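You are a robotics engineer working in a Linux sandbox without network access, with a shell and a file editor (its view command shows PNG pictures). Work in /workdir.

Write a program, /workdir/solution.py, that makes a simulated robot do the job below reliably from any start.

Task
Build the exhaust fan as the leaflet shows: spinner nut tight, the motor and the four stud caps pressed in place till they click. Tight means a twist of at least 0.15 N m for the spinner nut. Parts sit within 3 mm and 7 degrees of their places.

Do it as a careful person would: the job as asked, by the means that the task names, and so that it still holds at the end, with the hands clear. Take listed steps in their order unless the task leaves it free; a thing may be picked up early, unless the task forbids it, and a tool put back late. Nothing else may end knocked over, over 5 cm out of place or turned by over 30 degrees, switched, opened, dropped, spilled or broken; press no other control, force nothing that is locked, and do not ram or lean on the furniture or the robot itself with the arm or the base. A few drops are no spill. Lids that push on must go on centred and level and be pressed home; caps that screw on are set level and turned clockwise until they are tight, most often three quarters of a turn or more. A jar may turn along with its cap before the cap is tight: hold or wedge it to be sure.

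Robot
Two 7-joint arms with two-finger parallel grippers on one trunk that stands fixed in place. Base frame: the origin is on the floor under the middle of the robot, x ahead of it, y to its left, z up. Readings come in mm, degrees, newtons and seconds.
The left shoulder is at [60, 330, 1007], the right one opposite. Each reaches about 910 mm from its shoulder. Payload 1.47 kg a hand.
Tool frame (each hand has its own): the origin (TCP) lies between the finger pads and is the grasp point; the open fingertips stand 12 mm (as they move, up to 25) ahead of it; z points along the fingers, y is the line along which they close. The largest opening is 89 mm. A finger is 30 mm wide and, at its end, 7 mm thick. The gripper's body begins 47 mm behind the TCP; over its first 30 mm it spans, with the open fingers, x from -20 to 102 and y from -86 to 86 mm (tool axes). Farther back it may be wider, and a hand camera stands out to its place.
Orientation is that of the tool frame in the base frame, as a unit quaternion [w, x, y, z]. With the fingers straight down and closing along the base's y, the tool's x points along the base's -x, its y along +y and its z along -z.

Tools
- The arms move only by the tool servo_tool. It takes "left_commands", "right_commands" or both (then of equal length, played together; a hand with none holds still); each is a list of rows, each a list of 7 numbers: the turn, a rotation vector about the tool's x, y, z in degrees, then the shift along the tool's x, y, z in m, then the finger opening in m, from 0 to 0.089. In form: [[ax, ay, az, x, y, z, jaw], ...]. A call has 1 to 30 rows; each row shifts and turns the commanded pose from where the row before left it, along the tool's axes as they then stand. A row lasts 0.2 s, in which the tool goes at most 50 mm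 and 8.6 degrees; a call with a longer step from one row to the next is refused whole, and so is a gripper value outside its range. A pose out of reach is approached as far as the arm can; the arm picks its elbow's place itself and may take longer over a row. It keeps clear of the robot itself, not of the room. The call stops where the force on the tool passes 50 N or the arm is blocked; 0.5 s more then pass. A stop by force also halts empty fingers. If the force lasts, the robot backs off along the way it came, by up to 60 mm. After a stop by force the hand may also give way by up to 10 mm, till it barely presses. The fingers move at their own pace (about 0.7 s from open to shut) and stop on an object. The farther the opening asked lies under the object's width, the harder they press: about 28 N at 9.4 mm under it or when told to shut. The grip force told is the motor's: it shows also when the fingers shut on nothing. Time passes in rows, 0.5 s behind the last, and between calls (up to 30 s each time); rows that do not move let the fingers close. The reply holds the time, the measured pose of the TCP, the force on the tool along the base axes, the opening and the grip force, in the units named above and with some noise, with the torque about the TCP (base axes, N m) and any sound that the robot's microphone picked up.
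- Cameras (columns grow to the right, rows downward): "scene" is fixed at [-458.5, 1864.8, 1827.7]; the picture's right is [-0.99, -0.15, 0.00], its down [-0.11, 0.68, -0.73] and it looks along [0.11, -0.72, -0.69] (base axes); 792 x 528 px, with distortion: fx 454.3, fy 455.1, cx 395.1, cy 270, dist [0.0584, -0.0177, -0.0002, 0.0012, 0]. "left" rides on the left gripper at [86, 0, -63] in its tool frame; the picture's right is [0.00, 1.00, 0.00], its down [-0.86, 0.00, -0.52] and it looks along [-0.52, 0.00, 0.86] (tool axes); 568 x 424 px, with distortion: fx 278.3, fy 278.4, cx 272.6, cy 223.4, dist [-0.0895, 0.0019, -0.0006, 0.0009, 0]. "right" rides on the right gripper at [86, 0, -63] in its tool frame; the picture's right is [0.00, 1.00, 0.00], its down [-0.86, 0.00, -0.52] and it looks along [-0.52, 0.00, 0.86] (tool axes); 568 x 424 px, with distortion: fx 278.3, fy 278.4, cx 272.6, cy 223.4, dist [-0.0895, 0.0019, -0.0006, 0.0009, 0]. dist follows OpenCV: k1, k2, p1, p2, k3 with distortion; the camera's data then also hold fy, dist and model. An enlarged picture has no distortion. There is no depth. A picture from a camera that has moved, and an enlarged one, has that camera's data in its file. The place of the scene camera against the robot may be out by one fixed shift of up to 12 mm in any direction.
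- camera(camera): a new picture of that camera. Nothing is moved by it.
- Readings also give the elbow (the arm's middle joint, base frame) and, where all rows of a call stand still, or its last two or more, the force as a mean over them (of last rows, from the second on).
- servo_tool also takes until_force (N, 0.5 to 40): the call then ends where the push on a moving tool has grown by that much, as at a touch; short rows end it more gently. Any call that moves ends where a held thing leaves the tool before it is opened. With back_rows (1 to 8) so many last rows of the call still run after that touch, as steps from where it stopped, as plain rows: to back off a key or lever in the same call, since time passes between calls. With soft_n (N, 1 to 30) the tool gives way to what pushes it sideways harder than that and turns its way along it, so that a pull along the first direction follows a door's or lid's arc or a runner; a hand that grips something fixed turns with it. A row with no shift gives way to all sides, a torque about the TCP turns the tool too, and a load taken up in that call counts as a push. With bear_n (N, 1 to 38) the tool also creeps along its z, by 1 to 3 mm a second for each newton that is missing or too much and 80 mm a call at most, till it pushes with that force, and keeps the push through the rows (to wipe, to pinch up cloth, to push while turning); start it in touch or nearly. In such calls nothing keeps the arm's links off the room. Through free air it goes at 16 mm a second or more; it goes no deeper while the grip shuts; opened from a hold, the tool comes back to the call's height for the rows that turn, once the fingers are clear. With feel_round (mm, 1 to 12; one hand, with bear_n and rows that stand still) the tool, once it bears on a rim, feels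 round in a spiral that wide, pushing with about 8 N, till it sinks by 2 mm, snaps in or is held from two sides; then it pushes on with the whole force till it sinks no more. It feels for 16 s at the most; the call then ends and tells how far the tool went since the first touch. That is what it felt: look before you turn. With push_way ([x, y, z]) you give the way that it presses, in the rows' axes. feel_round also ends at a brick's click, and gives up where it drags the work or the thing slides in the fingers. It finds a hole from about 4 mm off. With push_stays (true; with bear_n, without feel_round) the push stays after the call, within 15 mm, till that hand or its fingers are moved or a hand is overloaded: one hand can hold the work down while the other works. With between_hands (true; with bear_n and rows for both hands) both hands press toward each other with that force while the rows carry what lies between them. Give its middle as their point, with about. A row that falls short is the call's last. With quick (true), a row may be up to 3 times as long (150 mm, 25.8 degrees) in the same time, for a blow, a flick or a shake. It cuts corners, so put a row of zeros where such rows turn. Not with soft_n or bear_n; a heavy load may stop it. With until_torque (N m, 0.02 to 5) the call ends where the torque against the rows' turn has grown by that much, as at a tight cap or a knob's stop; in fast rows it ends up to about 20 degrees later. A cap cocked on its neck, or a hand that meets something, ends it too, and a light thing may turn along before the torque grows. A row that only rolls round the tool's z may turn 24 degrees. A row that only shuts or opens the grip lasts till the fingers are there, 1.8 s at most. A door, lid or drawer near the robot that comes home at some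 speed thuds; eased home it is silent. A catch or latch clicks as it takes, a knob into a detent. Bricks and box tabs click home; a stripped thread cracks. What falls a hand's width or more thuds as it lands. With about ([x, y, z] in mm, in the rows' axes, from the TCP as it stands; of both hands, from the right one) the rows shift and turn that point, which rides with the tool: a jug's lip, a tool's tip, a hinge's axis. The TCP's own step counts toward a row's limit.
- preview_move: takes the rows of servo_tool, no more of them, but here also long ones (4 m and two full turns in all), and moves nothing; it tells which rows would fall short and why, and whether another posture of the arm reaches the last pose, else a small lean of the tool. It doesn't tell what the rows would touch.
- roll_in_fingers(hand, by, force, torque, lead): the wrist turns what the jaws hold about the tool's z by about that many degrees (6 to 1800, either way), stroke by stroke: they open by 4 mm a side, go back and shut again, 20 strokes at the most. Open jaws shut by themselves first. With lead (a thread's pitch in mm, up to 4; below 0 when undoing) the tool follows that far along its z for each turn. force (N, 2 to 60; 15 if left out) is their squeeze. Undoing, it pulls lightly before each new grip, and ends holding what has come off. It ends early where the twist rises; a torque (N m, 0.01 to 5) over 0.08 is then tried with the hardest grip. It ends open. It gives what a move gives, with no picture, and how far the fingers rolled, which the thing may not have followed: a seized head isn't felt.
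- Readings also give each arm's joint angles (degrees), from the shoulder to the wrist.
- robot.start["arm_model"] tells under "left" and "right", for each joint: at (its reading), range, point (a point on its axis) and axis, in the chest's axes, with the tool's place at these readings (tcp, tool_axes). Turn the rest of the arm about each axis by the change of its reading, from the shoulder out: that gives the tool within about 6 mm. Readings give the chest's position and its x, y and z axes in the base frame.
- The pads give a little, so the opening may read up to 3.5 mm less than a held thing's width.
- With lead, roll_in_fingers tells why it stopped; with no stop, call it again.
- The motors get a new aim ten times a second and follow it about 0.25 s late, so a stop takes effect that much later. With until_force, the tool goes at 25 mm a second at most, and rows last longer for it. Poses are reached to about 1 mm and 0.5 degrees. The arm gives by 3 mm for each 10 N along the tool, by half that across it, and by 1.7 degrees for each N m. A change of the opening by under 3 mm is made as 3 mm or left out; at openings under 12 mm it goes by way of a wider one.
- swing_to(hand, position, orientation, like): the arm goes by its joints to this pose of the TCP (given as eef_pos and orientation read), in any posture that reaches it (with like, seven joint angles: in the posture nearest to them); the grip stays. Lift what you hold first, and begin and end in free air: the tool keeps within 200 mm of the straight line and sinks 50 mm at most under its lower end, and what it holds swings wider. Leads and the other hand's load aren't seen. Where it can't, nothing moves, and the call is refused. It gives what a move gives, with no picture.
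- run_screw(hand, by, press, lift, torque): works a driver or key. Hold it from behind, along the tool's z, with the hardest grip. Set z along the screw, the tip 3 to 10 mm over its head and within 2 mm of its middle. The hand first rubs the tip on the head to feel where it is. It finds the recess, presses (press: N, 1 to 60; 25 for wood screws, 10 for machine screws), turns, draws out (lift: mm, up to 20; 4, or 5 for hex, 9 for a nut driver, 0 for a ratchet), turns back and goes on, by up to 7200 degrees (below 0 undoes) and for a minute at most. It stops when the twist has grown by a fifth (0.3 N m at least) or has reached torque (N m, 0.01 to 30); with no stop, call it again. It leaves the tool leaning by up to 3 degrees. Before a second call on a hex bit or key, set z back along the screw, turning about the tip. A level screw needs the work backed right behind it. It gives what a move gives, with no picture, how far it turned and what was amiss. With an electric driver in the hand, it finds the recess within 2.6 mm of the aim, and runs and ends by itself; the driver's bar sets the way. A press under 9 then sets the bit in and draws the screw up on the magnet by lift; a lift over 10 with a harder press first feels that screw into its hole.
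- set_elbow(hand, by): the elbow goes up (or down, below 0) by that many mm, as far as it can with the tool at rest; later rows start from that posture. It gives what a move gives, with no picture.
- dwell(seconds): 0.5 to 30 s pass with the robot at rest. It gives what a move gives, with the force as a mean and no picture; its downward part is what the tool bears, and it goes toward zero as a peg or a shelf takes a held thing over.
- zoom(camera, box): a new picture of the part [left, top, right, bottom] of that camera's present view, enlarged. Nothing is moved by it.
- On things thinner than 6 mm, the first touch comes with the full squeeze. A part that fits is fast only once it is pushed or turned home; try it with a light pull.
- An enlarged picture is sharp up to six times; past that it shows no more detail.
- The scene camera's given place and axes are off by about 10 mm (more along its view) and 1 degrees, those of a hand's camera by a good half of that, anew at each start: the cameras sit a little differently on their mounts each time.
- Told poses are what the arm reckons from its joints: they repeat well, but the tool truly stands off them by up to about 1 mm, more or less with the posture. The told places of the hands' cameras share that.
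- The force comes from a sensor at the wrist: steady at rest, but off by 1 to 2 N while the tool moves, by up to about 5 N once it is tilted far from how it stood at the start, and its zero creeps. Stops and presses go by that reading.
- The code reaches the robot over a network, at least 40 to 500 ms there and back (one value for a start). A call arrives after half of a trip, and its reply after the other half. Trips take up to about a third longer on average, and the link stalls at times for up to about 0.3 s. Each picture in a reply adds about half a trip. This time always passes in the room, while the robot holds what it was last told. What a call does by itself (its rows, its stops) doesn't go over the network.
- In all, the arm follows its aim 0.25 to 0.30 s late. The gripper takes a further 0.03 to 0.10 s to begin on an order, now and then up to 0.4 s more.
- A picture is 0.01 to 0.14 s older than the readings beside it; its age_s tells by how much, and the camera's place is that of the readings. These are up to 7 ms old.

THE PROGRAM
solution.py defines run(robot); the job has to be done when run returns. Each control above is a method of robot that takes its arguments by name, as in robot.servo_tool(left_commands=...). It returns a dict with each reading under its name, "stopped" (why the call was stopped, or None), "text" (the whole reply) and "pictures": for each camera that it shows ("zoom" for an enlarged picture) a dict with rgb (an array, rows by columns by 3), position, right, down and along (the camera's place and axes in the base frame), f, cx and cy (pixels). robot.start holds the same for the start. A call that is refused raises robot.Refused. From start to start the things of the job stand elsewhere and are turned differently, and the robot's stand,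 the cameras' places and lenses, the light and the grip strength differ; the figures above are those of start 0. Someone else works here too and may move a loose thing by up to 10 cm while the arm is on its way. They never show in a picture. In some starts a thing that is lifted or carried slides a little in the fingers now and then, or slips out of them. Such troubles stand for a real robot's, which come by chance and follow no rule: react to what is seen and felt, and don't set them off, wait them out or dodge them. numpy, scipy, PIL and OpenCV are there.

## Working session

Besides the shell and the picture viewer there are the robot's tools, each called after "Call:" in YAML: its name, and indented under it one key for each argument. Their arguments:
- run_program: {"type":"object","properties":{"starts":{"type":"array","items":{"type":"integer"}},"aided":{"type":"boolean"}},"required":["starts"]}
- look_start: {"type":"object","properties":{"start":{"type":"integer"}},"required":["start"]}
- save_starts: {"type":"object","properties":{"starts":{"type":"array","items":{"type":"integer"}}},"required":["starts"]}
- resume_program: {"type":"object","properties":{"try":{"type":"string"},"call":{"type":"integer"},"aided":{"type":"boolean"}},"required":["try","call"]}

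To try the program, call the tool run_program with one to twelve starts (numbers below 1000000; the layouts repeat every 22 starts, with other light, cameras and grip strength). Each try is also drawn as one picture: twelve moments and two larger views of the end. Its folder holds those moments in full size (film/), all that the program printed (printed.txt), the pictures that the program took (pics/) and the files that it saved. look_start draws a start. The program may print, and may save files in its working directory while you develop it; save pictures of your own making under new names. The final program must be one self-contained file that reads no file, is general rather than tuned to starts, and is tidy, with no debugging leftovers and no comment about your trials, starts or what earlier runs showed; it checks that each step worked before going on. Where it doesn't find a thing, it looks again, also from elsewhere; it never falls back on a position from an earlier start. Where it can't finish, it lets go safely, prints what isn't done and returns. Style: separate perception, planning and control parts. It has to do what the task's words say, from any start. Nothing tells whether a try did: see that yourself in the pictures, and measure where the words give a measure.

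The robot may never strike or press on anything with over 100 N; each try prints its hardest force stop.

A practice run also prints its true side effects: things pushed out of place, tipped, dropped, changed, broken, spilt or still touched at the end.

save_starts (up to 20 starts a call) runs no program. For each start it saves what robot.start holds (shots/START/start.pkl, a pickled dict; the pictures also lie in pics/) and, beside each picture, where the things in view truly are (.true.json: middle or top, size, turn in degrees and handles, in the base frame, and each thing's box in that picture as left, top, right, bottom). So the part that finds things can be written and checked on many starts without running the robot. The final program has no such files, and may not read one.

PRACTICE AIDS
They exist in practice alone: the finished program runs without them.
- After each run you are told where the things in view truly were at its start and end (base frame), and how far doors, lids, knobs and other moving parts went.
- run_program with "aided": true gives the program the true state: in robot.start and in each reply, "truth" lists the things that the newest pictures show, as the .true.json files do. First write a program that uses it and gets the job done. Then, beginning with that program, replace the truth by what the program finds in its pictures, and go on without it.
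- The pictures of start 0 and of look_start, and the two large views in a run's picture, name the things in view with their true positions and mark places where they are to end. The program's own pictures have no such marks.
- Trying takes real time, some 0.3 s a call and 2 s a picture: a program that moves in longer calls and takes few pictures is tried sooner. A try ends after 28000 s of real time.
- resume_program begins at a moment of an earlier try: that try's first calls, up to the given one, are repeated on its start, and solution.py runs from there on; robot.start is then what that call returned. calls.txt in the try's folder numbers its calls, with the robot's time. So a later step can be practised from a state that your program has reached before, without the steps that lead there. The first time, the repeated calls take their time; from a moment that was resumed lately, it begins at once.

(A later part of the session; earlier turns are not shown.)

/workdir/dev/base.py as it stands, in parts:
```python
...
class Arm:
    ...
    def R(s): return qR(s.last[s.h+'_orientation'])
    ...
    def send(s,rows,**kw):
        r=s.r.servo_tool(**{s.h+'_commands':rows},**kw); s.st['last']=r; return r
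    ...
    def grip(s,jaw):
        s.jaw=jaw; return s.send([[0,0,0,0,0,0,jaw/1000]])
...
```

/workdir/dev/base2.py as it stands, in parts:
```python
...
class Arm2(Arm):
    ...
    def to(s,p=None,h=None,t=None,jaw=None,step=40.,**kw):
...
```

View /tmp/v.png

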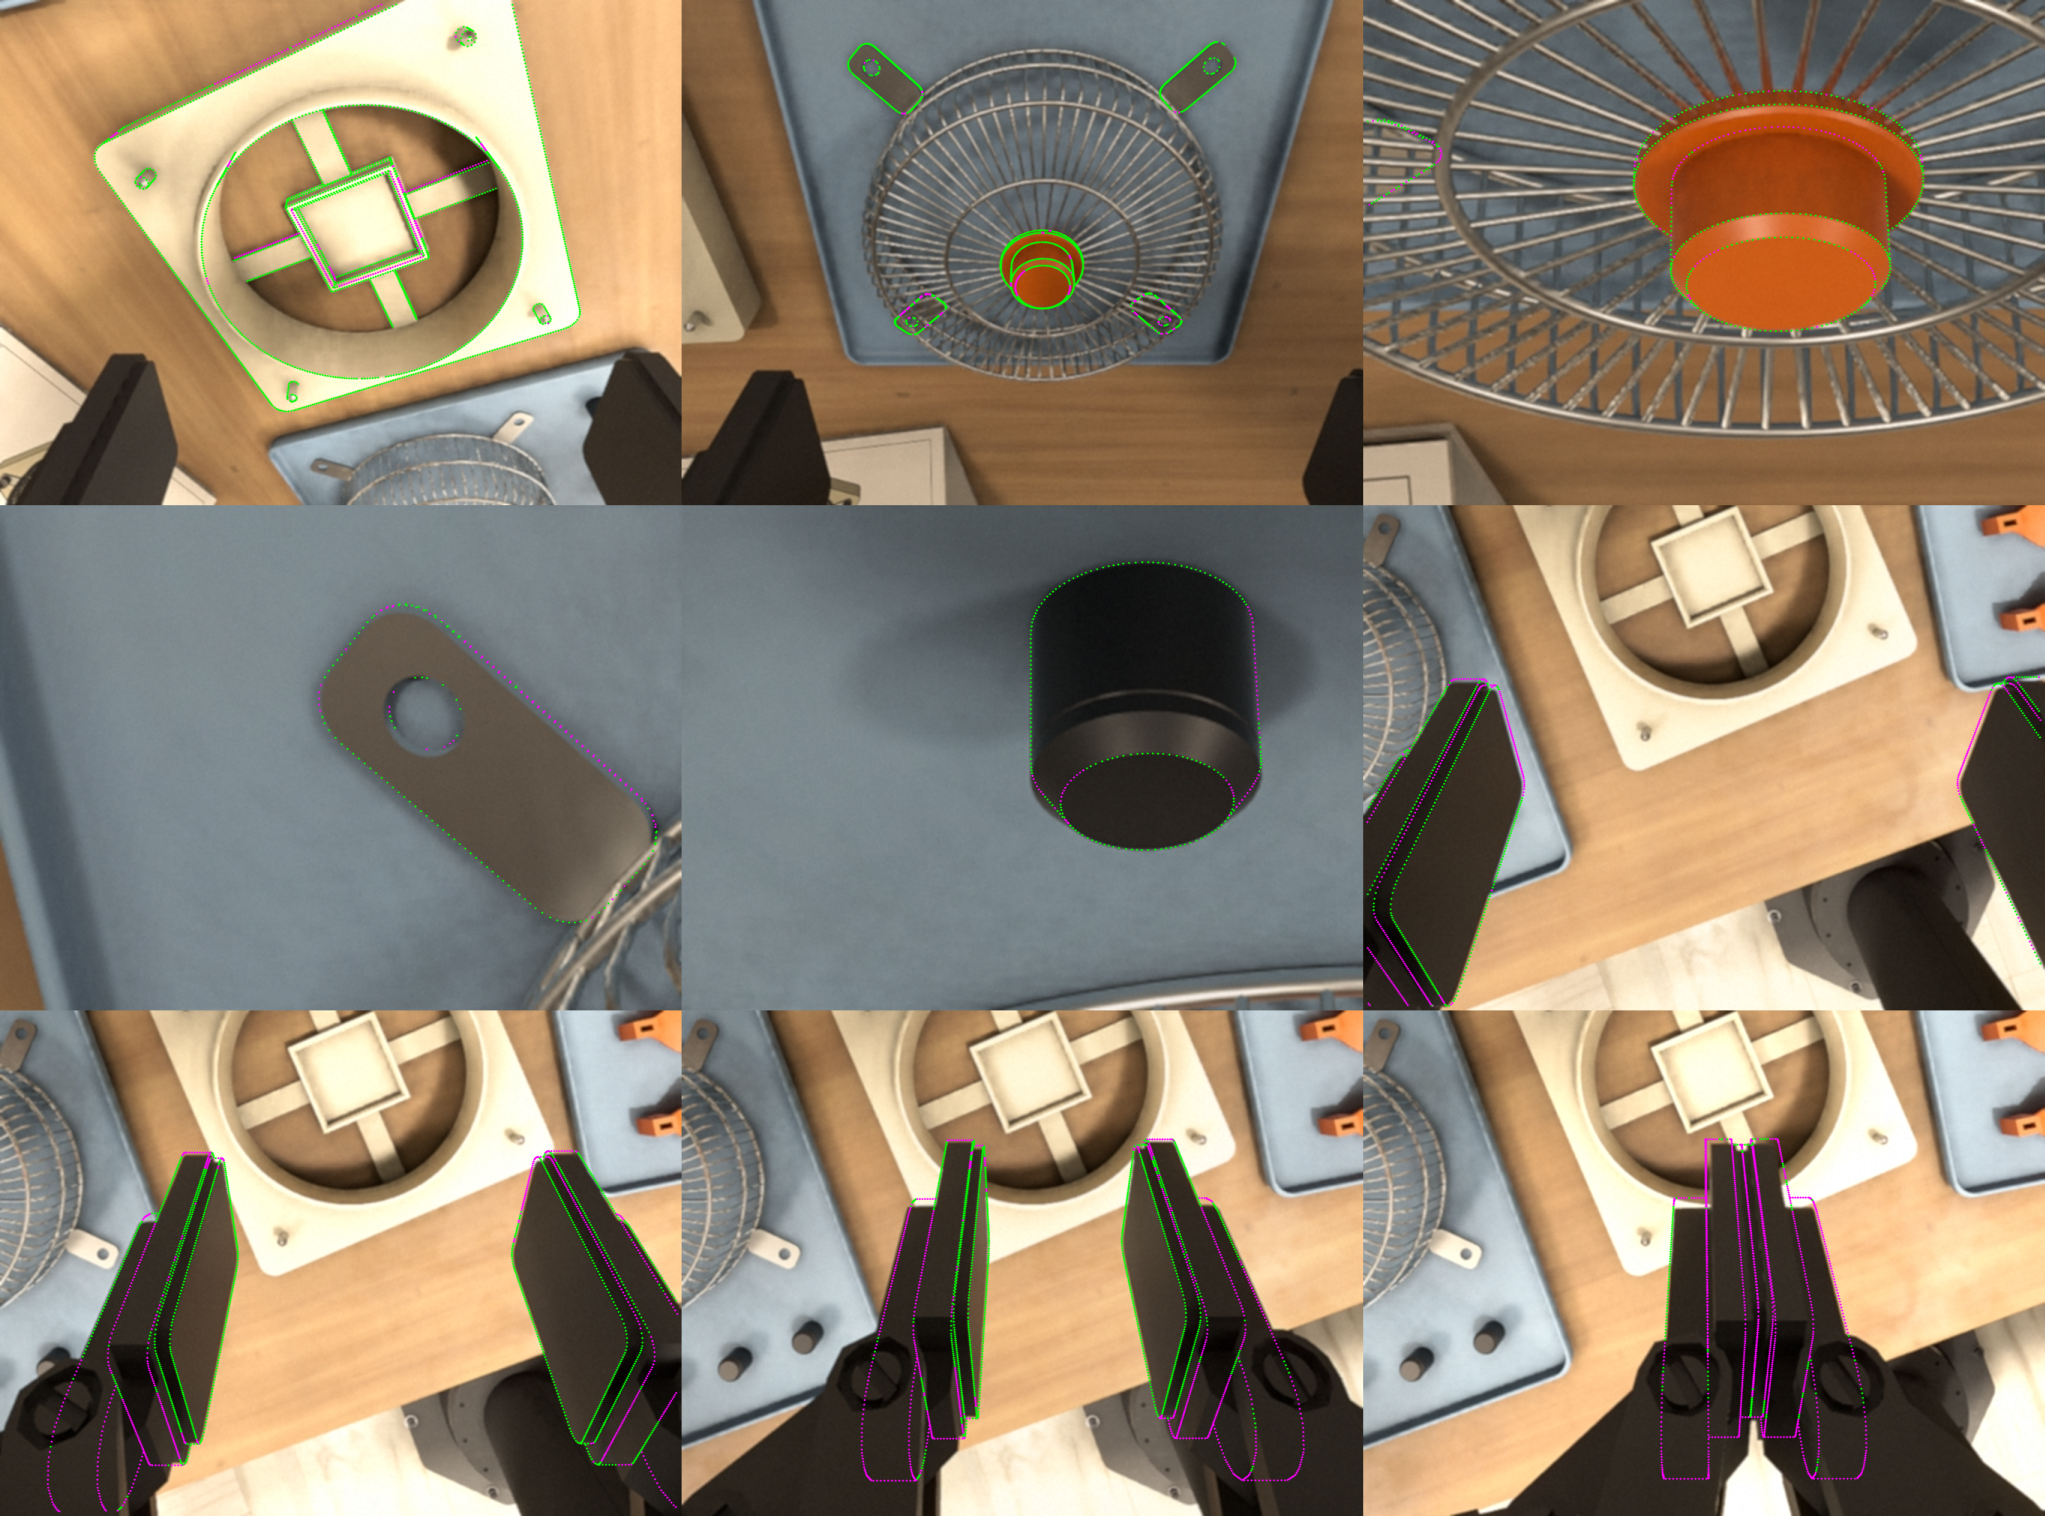

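```bash
cd /workdir; cat > solution.py <<'E'
import sys; sys.path.insert(0,'/workdir/dev')
from base2 import *
def run(robot):
    st={'last':robot.start}
    L=Arm2(robot,'left',st); R=Arm2(robot,'right',st)
    def show(tag):
        r=st['last']; print(tag,r['clock'],r['left_eef_pos'],r['left_orientation'],r['left_wrist_force'],r['left_finger_gap'],r['stopped'])
    def still(n=1): L.send([[0,0,0,0,0,0,L.jaw/1000]]*n)
    L.to([690,104,840],-20,0); show('arrive')
    for i in range(3): still(); show('still')
    for d in ([.3,0,0],[.3,0,0],[0,.3,0],[0,-.6,0],[0,0,-.5],[-1,0,0],[0,0,-10]):
        L.send([[0,0,0,*[float(x) for x in L.R.T@np.array(d)/1000],L.jaw/1000]]); show(str(d))
    r=robot.dwell(seconds=1); st['last']=r; show('dwell')
    L.to([540,104,830],-20,0,jaw=20)
    for t,j in ((0,20),(0,0),(0,60),(15,20),(30,20),(45,20)):
        L.to([540,104,790],-20,t,jaw=j); still(2); show(f'above {t} {j}')
        L.to([540,104,745],step=3,until_force=4); show('touch')
        if t==0 and j==20: print(st['last']['text'])
        still(3); show('rest')
        p=L.p; L.to(p+[0,0,-2],step=1); still(3); show('2mm')
        L.to([540,104,790]); 
    # drag the frame by its ring
    L.to([623,104,830],0,0,jaw=24); L.to([623.5,104,796],step=10); show('ring'); L.grip(0); show('grip'); print(st['last']['text'])
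    L.to([600,104,796],step=4,until_force=20); show('drag'); still(3); show('rest'); L.grip(24); L.to([600,104,860])
E
```

```text
(no output)
```

Call:
run_program:
  starts: [0]

```text
start 0: the program ran to its end; ended at 103 s after 62 calls; force stops 0; side effects: none; picture: runs/009_start0/film.png
truly, at the start (base frame, mm): exhaust fan frame middle [702.0, 104.0, 762.0], turned -87.0 degrees; blade hub middle [772.0, -217.0, 755.0], turned -99.0 degrees; orange fan vane middle [598.0, -91.0, 753.0], turned -99.0 degrees; orange fan vane middle [582.0, -190.0, 753.0], turned -99.0 degrees; orange fan vane middle [659.0, -101.0, 753.0], turned -99.0 degrees; orange fan vane middle [643.0, -200.0, 753.0], turned -99.0 degrees; orange fan vane middle [720.0, -111.0, 753.0], turned -99.0 degrees; wire guard middle [723.0, 374.0, 776.0], turned -90.0 degrees; square motor middle [789.0, -112.0, 772.0], turned -99.0 degrees; spinner nut middle [705.0, -206.0, 753.0], turned -99.0 degrees; stud cap middle [591.0, 449.0, 751.0], turned -90.0 degrees; stud cap middle [591.0, 399.0, 751.0], turned -90.0 degrees; stud cap middle [591.0, 349.0, 751.0], turned -90.0 degrees; stud cap middle [591.0, 299.0, 751.0], turned -90.0 degrees; vane tray middle [689.0, -155.0, 747.0], turned -99.0 degrees; guard tray middle [691.0, 374.0, 746.0], turned -90.0 degrees
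truly, at the end (base frame, mm): exhaust fan frame middle [702.0, 104.0, 762.0], turned -87.0 degrees; blade hub middle [772.0, -217.0, 755.0], turned -99.0 degrees; orange fan vane middle [598.0, -91.0, 753.0], turned -99.0 degrees; orange fan vane middle [582.0, -190.0, 753.0], turned -99.0 degrees; orange fan vane middle [659.0, -101.0, 753.0], turned -99.0 degrees; orange fan vane middle [643.0, -200.0, 753.0], turned -99.0 degrees; orange fan vane middle [720.0, -111.0, 753.0], turned -99.0 degrees; wire guard middle [723.0, 374.0, 776.0], turned -90.0 degrees; square motor middle [789.0, -112.0, 772.0], turned -99.0 degrees; spinner nut middle [705.0, -206.0, 753.0], turned -99.0 degrees; stud cap middle [591.0, 449.0, 751.0], turned -90.0 degrees; stud cap middle [591.0, 399.0, 751.0], turned -90.0 degrees; stud cap middle [591.0, 349.0, 751.0], turned -90.0 degrees; stud cap middle [591.0, 299.0, 751.0], turned -90.0 degrees; vane tray middle [689.0, -155.0, 747.0], turned -99.0 degrees; guard tray middle [691.0, 374.0, 746.0], turned -90.0 degrees
0.5, 104.1, 789.5] [0.063, 0.91, -0.161, 0.376] [-0.3, 0.1, -0.3] 20.1 None
SHORT left [540. 104. 745.] -20 45 23.2 stopped in row 9 (left hand): the force on the tool changed by as much as was asked; the commanded pose now lies on the row's line, as far along as the tool got [20.9, 33.3, 9.7, 142.7, 15.3, -41.9, -8.8]
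touch 83.5 [540.8, 104.6, 768.2] [0.067, 0.91, -0.16, 0.377] [-0.5, 0.2, -0.5] 20.1 stopped in row 9 (left hand): the force on the tool changed by as much as was asked; the commanded pose now lies on the row's line, as far along as the tool got
rest 85.1 [540.9, 104.5, 768.2] [0.067, 0.91, -0.16, 0.377] [-0.4, 0.1, -0.5] 20.1 None
2mm 88.0 [540.8, 104.5, 768.1] [0.067, 0.909, -0.16, 0.378] [-1.8, 0.7, 3.4] 20.1 None
SHORT left [540. 104. 790.] -20 45 2.1 None [21.4, 29.0, 9.8, 144.2, 16.5, -39.1, -9.2]
SHORT left [624. 104. 796.] 0 0 12.6 None [52.8, 44.6, -40.0, 90.9, 32.7, 56.4, 2.6]
ring 94.2 [625.6, 104.5, 808.4] [0.001, 1.0, 0.001, 0.003] [-7.3, 2.9, 21.4] 24.0 None
grip 96.0 [627.0, 106.2, 808.2] [0.003, 1.0, 0.002, 0.004] [-4.9, 3.4, 18.6] 0.0 None
clock: 96.0
left_eef_pos: [627.0, 106.2, 808.2]
left_orientation: [0.003, 1.0, 0.002, 0.004]
left_wrist_force: [-4.9, 3.4, 18.6]
left_mean force: [-4.89, 2.86, 18.21]
left_moment: [0.14, 0.24, -0.01]
left_finger_gap: 0.0
left_grip_force: 21.9
left_joint angles: [52.5, 44.5, -39.9, 91.0, 32.9, 56.1, 2.3]
left_elbow: [228.7, 165.1, 1188.0]
right_eef_pos: [427.1, -177.1, 1038.6]
right_orientation: [0.0, 0.0, 1.0, 0.0]
right_wrist_force: [0.1, 0.0, 0.2]
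right_mean force: [0.04, -0.11, 0.19]
right_moment: [0.0, 0.02, -0.01]
right_finger_gap: 88.7
right_grip_force: 0.1
right_joint angles: [81.9, -26.1, -49.0, 120.5, -19.8, 78.0, -139.7]
right_elbow: [85.9, -431.9, 1285.1]
left joints allow a turn about the tool's z of: [220.0, -190.0]
chest position: [-0.4, 0.0, 1006.9]
chest axes: [[1.0, 0.0, 0.0005], [0.0, 1.0, 0.0], [-0.0005, 0.0, 1.0]]
SHORT left [600. 104. 796.] 0 0 21.6 stopped in row 8 (left hand): the force on the tool changed by as much as was asked; the commanded pose now lies on the row's line, as far along as the tool got [54.8, 41.9, -40.1, 95.8, 32.3, 51.9, 2.6]
drag 98.6 [618.0, 104.9, 807.9] [0.003, 1.0, 0.001, 0.02] [-0.5, 0.2, 0.9] 0.0 stopped in row 8 (left hand): the force on the tool changed by as much as was asked; the commanded pose now lies on the row's line, as far along as the tool got
rest 100.1 [618.0, 104.9, 807.9] [0.002, 1.0, 0.001, 0.021] [0.1, -0.3, 0.5] 0.0 None
```

```bash
cd /workdir; ls; ls src dev runs; cat runs/009_start0/printed.txt | cut -c1-260 | head -120
```

```text
dev
pics
runs
shots
solution.py
src
start0
summ.py
dev:
__pycache__
base.py
base2.py
cal0.py
fitL.pkl
fitL.py
fitL2.pkl
fitL2.py
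fitR.pkl
fitR.py
fitR2.pkl
fitR2.py
fitgeo.py
models0.py
mont.py
vis.py

runs:
002_start1
004_start0
005_start0
006_start0
007_start0
008_start0
009_start0

src:
00_head.py
10_geometry.py
20_shapes.py
30_fit.py
arrive 5.6 [689.6, 104.8, 838.7] [0.0, 0.985, -0.174, -0.003] [0.4, -0.4, 0.2] 88.7 None
still 6.7 [689.5, 104.6, 838.9] [0.0, 0.985, -0.175, -0.002] [0.1, -0.3, 0.2] 88.7 None
still 7.8 [689.5, 104.6, 838.8] [0.0, 0.985, -0.175, -0.003] [0.0, -0.2, 0.1] 88.7 None
still 9.0 [689.5, 104.5, 838.9] [0.0, 0.985, -0.175, -0.003] [0.1, -0.2, 0.2] 88.7 None
[0.3, 0, 0] 10.1 [690.9, 104.7, 839.0] [0.0, 0.985, -0.175, -0.003] [0.0, -0.1, 0.1] 88.7 None
[0.3, 0, 0] 11.2 [690.8, 104.7, 839.1] [0.0, 0.985, -0.175, -0.002] [-0.1, 0.0, 0.1] 88.7 None
[0, 0.3, 0] 12.3 [690.8, 104.7, 839.1] [0.0, 0.985, -0.175, -0.003] [0.0, -0.1, 0.1] 88.7 None
[0, -0.6, 0] 13.5 [690.8, 103.5, 838.8] [0.0, 0.985, -0.175, -0.003] [0.1, 0.0, 0.2] 88.7 None
[0, 0, -0.5] 14.6 [690.8, 103.6, 838.9] [0.0, 0.985, -0.175, -0.003] [-0.1, -0.2, 0.0] 88.7 None
[-1, 0, 0] 15.7 [689.8, 103.2, 839.0] [0.0, 0.985, -0.175, -0.002] [0.2, -0.1, 0.0] 88.7 None
[0, 0, -10] 17.0 [690.0, 104.2, 828.3] [0.0, 0.985, -0.175, -0.003] [0.0, -0.2, 0.0] 88.7 None
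dwell 18.8 [690.0, 103.7, 828.5] [0.0, 0.985, -0.175, -0.003] [0.1, -0.1, 0.0] 88.7 None
above 0 20 23.2 [540.2, 103.7, 789.8] [0.0, 0.985, -0.173, -0.003] [0.1, -0.1, 0.1] 19.6 None
SHORT left [540. 104. 745.] -20 0 20.2 stopped in row 10 (left hand): the force on the tool changed by as much as was asked; the commanded pose now lies on the row's line, as far along as the tool got [48.0, 31.2, -23.8, 113.8, 19.2, 38.7, -7.7]
touch 26.1 [540.0, 103.5, 765.2] [-0.002, 0.985, -0.173, 0.001] [0.1, -0.1, 0.4] 19.6 stopped in row 10 (left hand): the force on the tool changed by as much as was asked; the commanded pose now lies on the row's line, as far along as the tool got
clock: 26.1
left_eef_pos: [540.0, 103.5, 765.2]
left_orientation: [-0.002, 0.985, -0.173, 0.001]
left_wrist_force: [0.1, -0.1, 0.4]
left_moment: [0.04, 0.04, 0.0]
left_finger_gap: 19.6
left_grip_force: 0.1
left_joint angles: [48.0, 31.2, -23.8, 113.8, 19.2, 38.7, -7.7]
left_elbow: [204.9, 201.2, 1232.9]
right_eef_pos: [427.9, -176.9, 1038.4]
right_orientation: [0.0, 0.0, 1.0, 0.0]
right_wrist_force: [0.3, 0.0, 0.1]
right_moment: [0.0, 0.05, 0.0]
right_finger_gap: 88.7
right_grip_force: 0.0
right_joint angles: [82.0, -26.1, -49.0, 120.5, -19.8, 78.0, -139.7]
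right_elbow: [86.2, -432.0, 1285.0]
left joints allow a turn about the tool's z of: [220.0, -210.0]
chest position: [0.1, 0.0, 1006.9]
chest axes: [[1.0, 0.0, 0.0], [0.0, 1.0, 0.0], [0.0, 0.0, 1.0]]
stopped in row 10 (left hand): the force on the tool changed by as much as was asked; the commanded pose now lies on the row's line, as far along as the tool got
rest 27.7 [540.1, 103.5, 765.2] [-0.002, 0.985, -0.173, 0.001] [0.0, 0.0, 0.1] 19.6 None
SHORT left [540. 104. 763.] -20 0 2.0 None [47.4, 31.2, -23.4, 113.6, 19.7, 39.0, -8.3]
2mm 30.5 [540.2, 103.4, 765.2] [0.004, 0.985, -0.172, -0.001] [-1.7, 0.9, 4.3] 19.6 None
SHORT left [540. 104. 790.] -20 0 2.9 None [48.8, 28.4, -24.9, 113.9, 17.0, 41.3, -6.5]
above 0 0 34.6 [540.8, 103.4, 790.6] [0.001, 0.985, -0.175, 0.002] [0.2, -0.1, -0.2] 0.0 None
SHORT left [540. 104. 745.] -20 0 19.4 stopped in row 11 (left hand): the force on the tool changed by as much as was asked; the commanded pose now lies on the row's line, as far along as the tool got [47.0, 31.2, -22.9, 113.6, 19.2, 39.0, -8.1]
touch 37.8 [539.7, 103.5, 764.4] [0.002, 0.985, -0.175, -0.002] [0.4, 0.1, -0.2] 0.0 stopped in row 11 (left hand): the force on the tool changed by as much as was asked; the commanded pose now lies on the row's line, as far along as the tool got
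rest 39.3 [539.8, 103.5, 764.4] [0.002, 0.985, -0.175, -0.002] [0.3, -0.1, -0.1] 0.0 None
2mm 42.1 [539.9, 103.3, 764.2] [-0.003, 0.985, -0.175, 0.0] [-0.7, -0.5, 3.5] 0.0 None
SHORT left [540. 104. 790.] -20 0 3.0 None [48.0, 28.0, -24.1, 114.2, 17.3, 40.9, -6.4]
above 0 60 46.2 [539.9, 103.3, 791.0] [0.0, 0.985, -0.173, -0.002] [0.3, 0.0, 0.1] 60.0 None
SHORT left [540. 104. 745.] -20 0 15.8 stopped in row 12 (left hand): the force on the tool changed by as much as was asked; the commanded pose now lies on the row's line, as far along as the tool got [46.5, 31.5, -22.2, 113.6, 18.6, 38.3, -7.6]
touch 49.5 [540.4, 103.5, 760.8] [0.0, 0.985, -0.174, 0.0] [0.0, 0.1, 0.4] 60.0 stopped in row 12 (left hand): the force on the tool changed by as much as was asked; the commanded pose now lies on the row's line, as far along as the tool got
rest 51.1 [540.4, 103.5, 760.8] [0.0, 0.985, -0.174, 0.0] [0.1, 0.0, 0.1] 60.0 None
SHORT left [540. 104. 759.] -20 0 2.0 None [46.5, 31.6, -22.2, 113.6, 18.6, 38.3, -7.6]
2mm 54.0 [540.5, 103.5, 760.8] [0.0, 0.985, -0.174, 0.0] [-1.8, 0.9, 4.3] 60.0 None
SHORT left [540. 104. 790.] -20 0 2.0 None [47.4, 28.0, -23.5, 113.8, 16.5, 41.3, -6.2]
above 15 20 58.1 [539.8, 104.1, 789.7] [0.023, 0.976, -0.172, 0.129] [0.0, 0.2, 0.0] 20.1 None
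SHORT left [540. 104. 745.] -20 15 22.9 stopped in row 9 (left hand): the force on the tool changed by as much as was asked; the commanded pose now lies on the row's line, as far along as the tool got [46.5, 25.4, -18.9, 127.8, 21.9, 14.3, -10.2]
touch 60.8 [540.2, 103.8, 767.9] [0.022, 0.976, -0.172, 0.128] [0.1, 0.0, 0.1] 20.1 stopped in row 9 (left hand): the force on the tool changed by as much as was asked; the commanded pose now lies on the row's line, as far along as the tool got
rest 62.3 [540.2, 103.5, 767.9] [0.023, 0.976, -0.172, 0.129] [0.1, 0.1, 0.0] 20.1 None
2mm 65.1 [540.3, 103.5, 767.9] [0.023, 0.976, -0.172, 0.129] [-1.7, 0.8, 4.1] 20.1 None
SHORT left [540. 104. 790.] -20 15 2.4 None [48.6, 22.6, -21.4, 128.0, 19.3, 17.1, -8.2]
above 30 20 69.3 [540.1, 104.2, 790.0] [0.045, 0.951, -0.169, 0.256] [-0.1, 0.1, -0.2] 20.1 None
SHORT left [540. 104. 745.] -20 30 24.2 stopped in row 10 (left hand): the force on the tool changed by as much as was asked; the commanded pose now lies on the row's line, as far along as the tool got [30.5, 25.1, 0.7, 137.6, 25.2, -13.5, -15.2]
touch 72.1 [540.1, 104.6, 769.2] [0.045, 0.951, -0.169, 0.255] [-0.3, 0.3, 0.5] 20.1 stopped in row 10 (left hand): the force on the tool changed by as much as was asked; the commanded pose now lies on the row's line, as far along as the tool got
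rest 73.7 [540.2, 104.4, 769.2] [0.045, 0.951, -0.169, 0.255] [0.0, 0.2, 0.0] 20.1 None
SHORT left [540. 104. 767.] -20 30 2.0 None [30.4, 25.2, 0.8, 137.6, 25.2, -13.6, -15.2]
2mm 76.5 [540.3, 104.4, 769.2] [0.045, 0.951, -0.169, 0.256] [-1.3, 0.7, 3.7] 20.1 None
SHORT left [540. 104. 790.] -20 30 2.2 None [35.4, 21.6, -4.1, 138.0, 27.2, -9.6, -15.5]
above 45 20 80.8 [540.5, 104.1, 789.5] [0.063, 0.91, -0.161, 0.376] [-0.3, 0.1, -0.3] 20.1 None
SHORT left [540. 104. 745.] -20 45 23.2 stopped in row 9 (left hand): the force on the tool changed by as much as was asked; the commanded pose now lies on the row's line, as far along as the tool got [20.9, 33.3, 9.7, 142.7, 15.3, -41.9, -8.8]
touch 83.5 [540.8, 104.6, 768.2] [0.067, 0.91, -0.16, 0.377] [-0.5, 0.2, -0.5] 20.1 stopped in row 9 (left hand): the force on the tool changed by as much as was asked; the commanded pose now lies on the row's line, as far along as the tool got
rest 85.1 [540.9, 104.5, 768.2] [0.067, 0.91, -0.16, 0.377] [-0.4, 0.1, -0.5] 20.1 None
2mm 88.0 [540.8, 104.5, 768.1] [0.067, 0.909, -0.16, 0.378] [-1.8, 0.7, 3.4] 20.1 None
SHORT left [540. 104. 790.] -20 45 2.1 None [21.4, 29.0, 9.8, 144.2, 16.5, -39.1, -9.2]
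SHORT left [624. 104. 796.] 0 0 12.6 None [52.8, 44.6, -40.0, 90.9, 32.7, 56.4, 2.6]
ring 94.2 [625.6, 104.5, 808.4] [0.001, 1.0, 0.001, 0.003] [-7.3, 2.9, 21.4] 24.0 None
grip 96.0 [627.0, 106.2, 808.2] [0.003, 1.0, 0.002, 0.004] [-4.9, 3.4, 18.6] 0.0 None
clock: 96.0
left_eef_pos: [627.0, 106.2, 808.2]
left_orientation: [0.003, 1.0, 0.002, 0.004]
left_wrist_force: [-4.9, 3.4, 18.6]
left_mean force: [-4.89, 2.86, 18.21]
left_moment: [0.14, 0.24, -0.01]
left_finger_gap: 0.0
left_grip_force: 21.9
left_joint angles: [52.5, 44.5, -39.9, 91.0, 32.9, 56.1, 2.3]
left_elbow: [228.7, 165.1, 1188.0]
right_eef_pos: [427.1, -177.1, 1038.6]
right_orientation: [0.0, 0.0, 1.0, 0.0]
right_wrist_force: [0.1, 0.0, 0.2]
right_mean force: [0.04, -0.11, 0.19]
right_moment: [0.0, 0.02, -0.01]
right_finger_gap: 88.7
right_grip_force: 0.1
right_joint angles: [81.9, -26.1, -49.0, 120.5, -19.8, 78.0, -139.7]
right_elbow: [85.9, -431.9, 1285.1]
left joints allow a turn about the tool's z of: [220.0, -190.0]
chest position: [-0.4, 0.0, 1006.9]
chest axes: [[1.0, 0.0, 0.0005], [0.0, 1.0, 0.0], [-0.0005, 0.0, 1.0]]
SHORT left [600. 104. 796.] 0 0 21.6 stopped in row 8 (left hand): the force on the tool changed by as much as was asked; the commanded pose now lies on the row's line, as far along as the tool got [54.8, 41.9, -40.1, 95.8, 32.3, 51.9, 2.6]
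drag 98.6 [618.0, 104.9, 807.9] [0.003, 1.0, 0.001, 0.02] [-0.5, 0.2, 0.9] 0.0 stopped in row 8 (left hand): the force on the tool changed by as much as was asked; the commanded pose now lies on the row's line, as far along as the tool got
rest 100.1 [618.0, 104.9, 807.9] [0.002, 1.0, 0.001, 0.021] [0.1, -0.3, 0.5] 0.0 None
```

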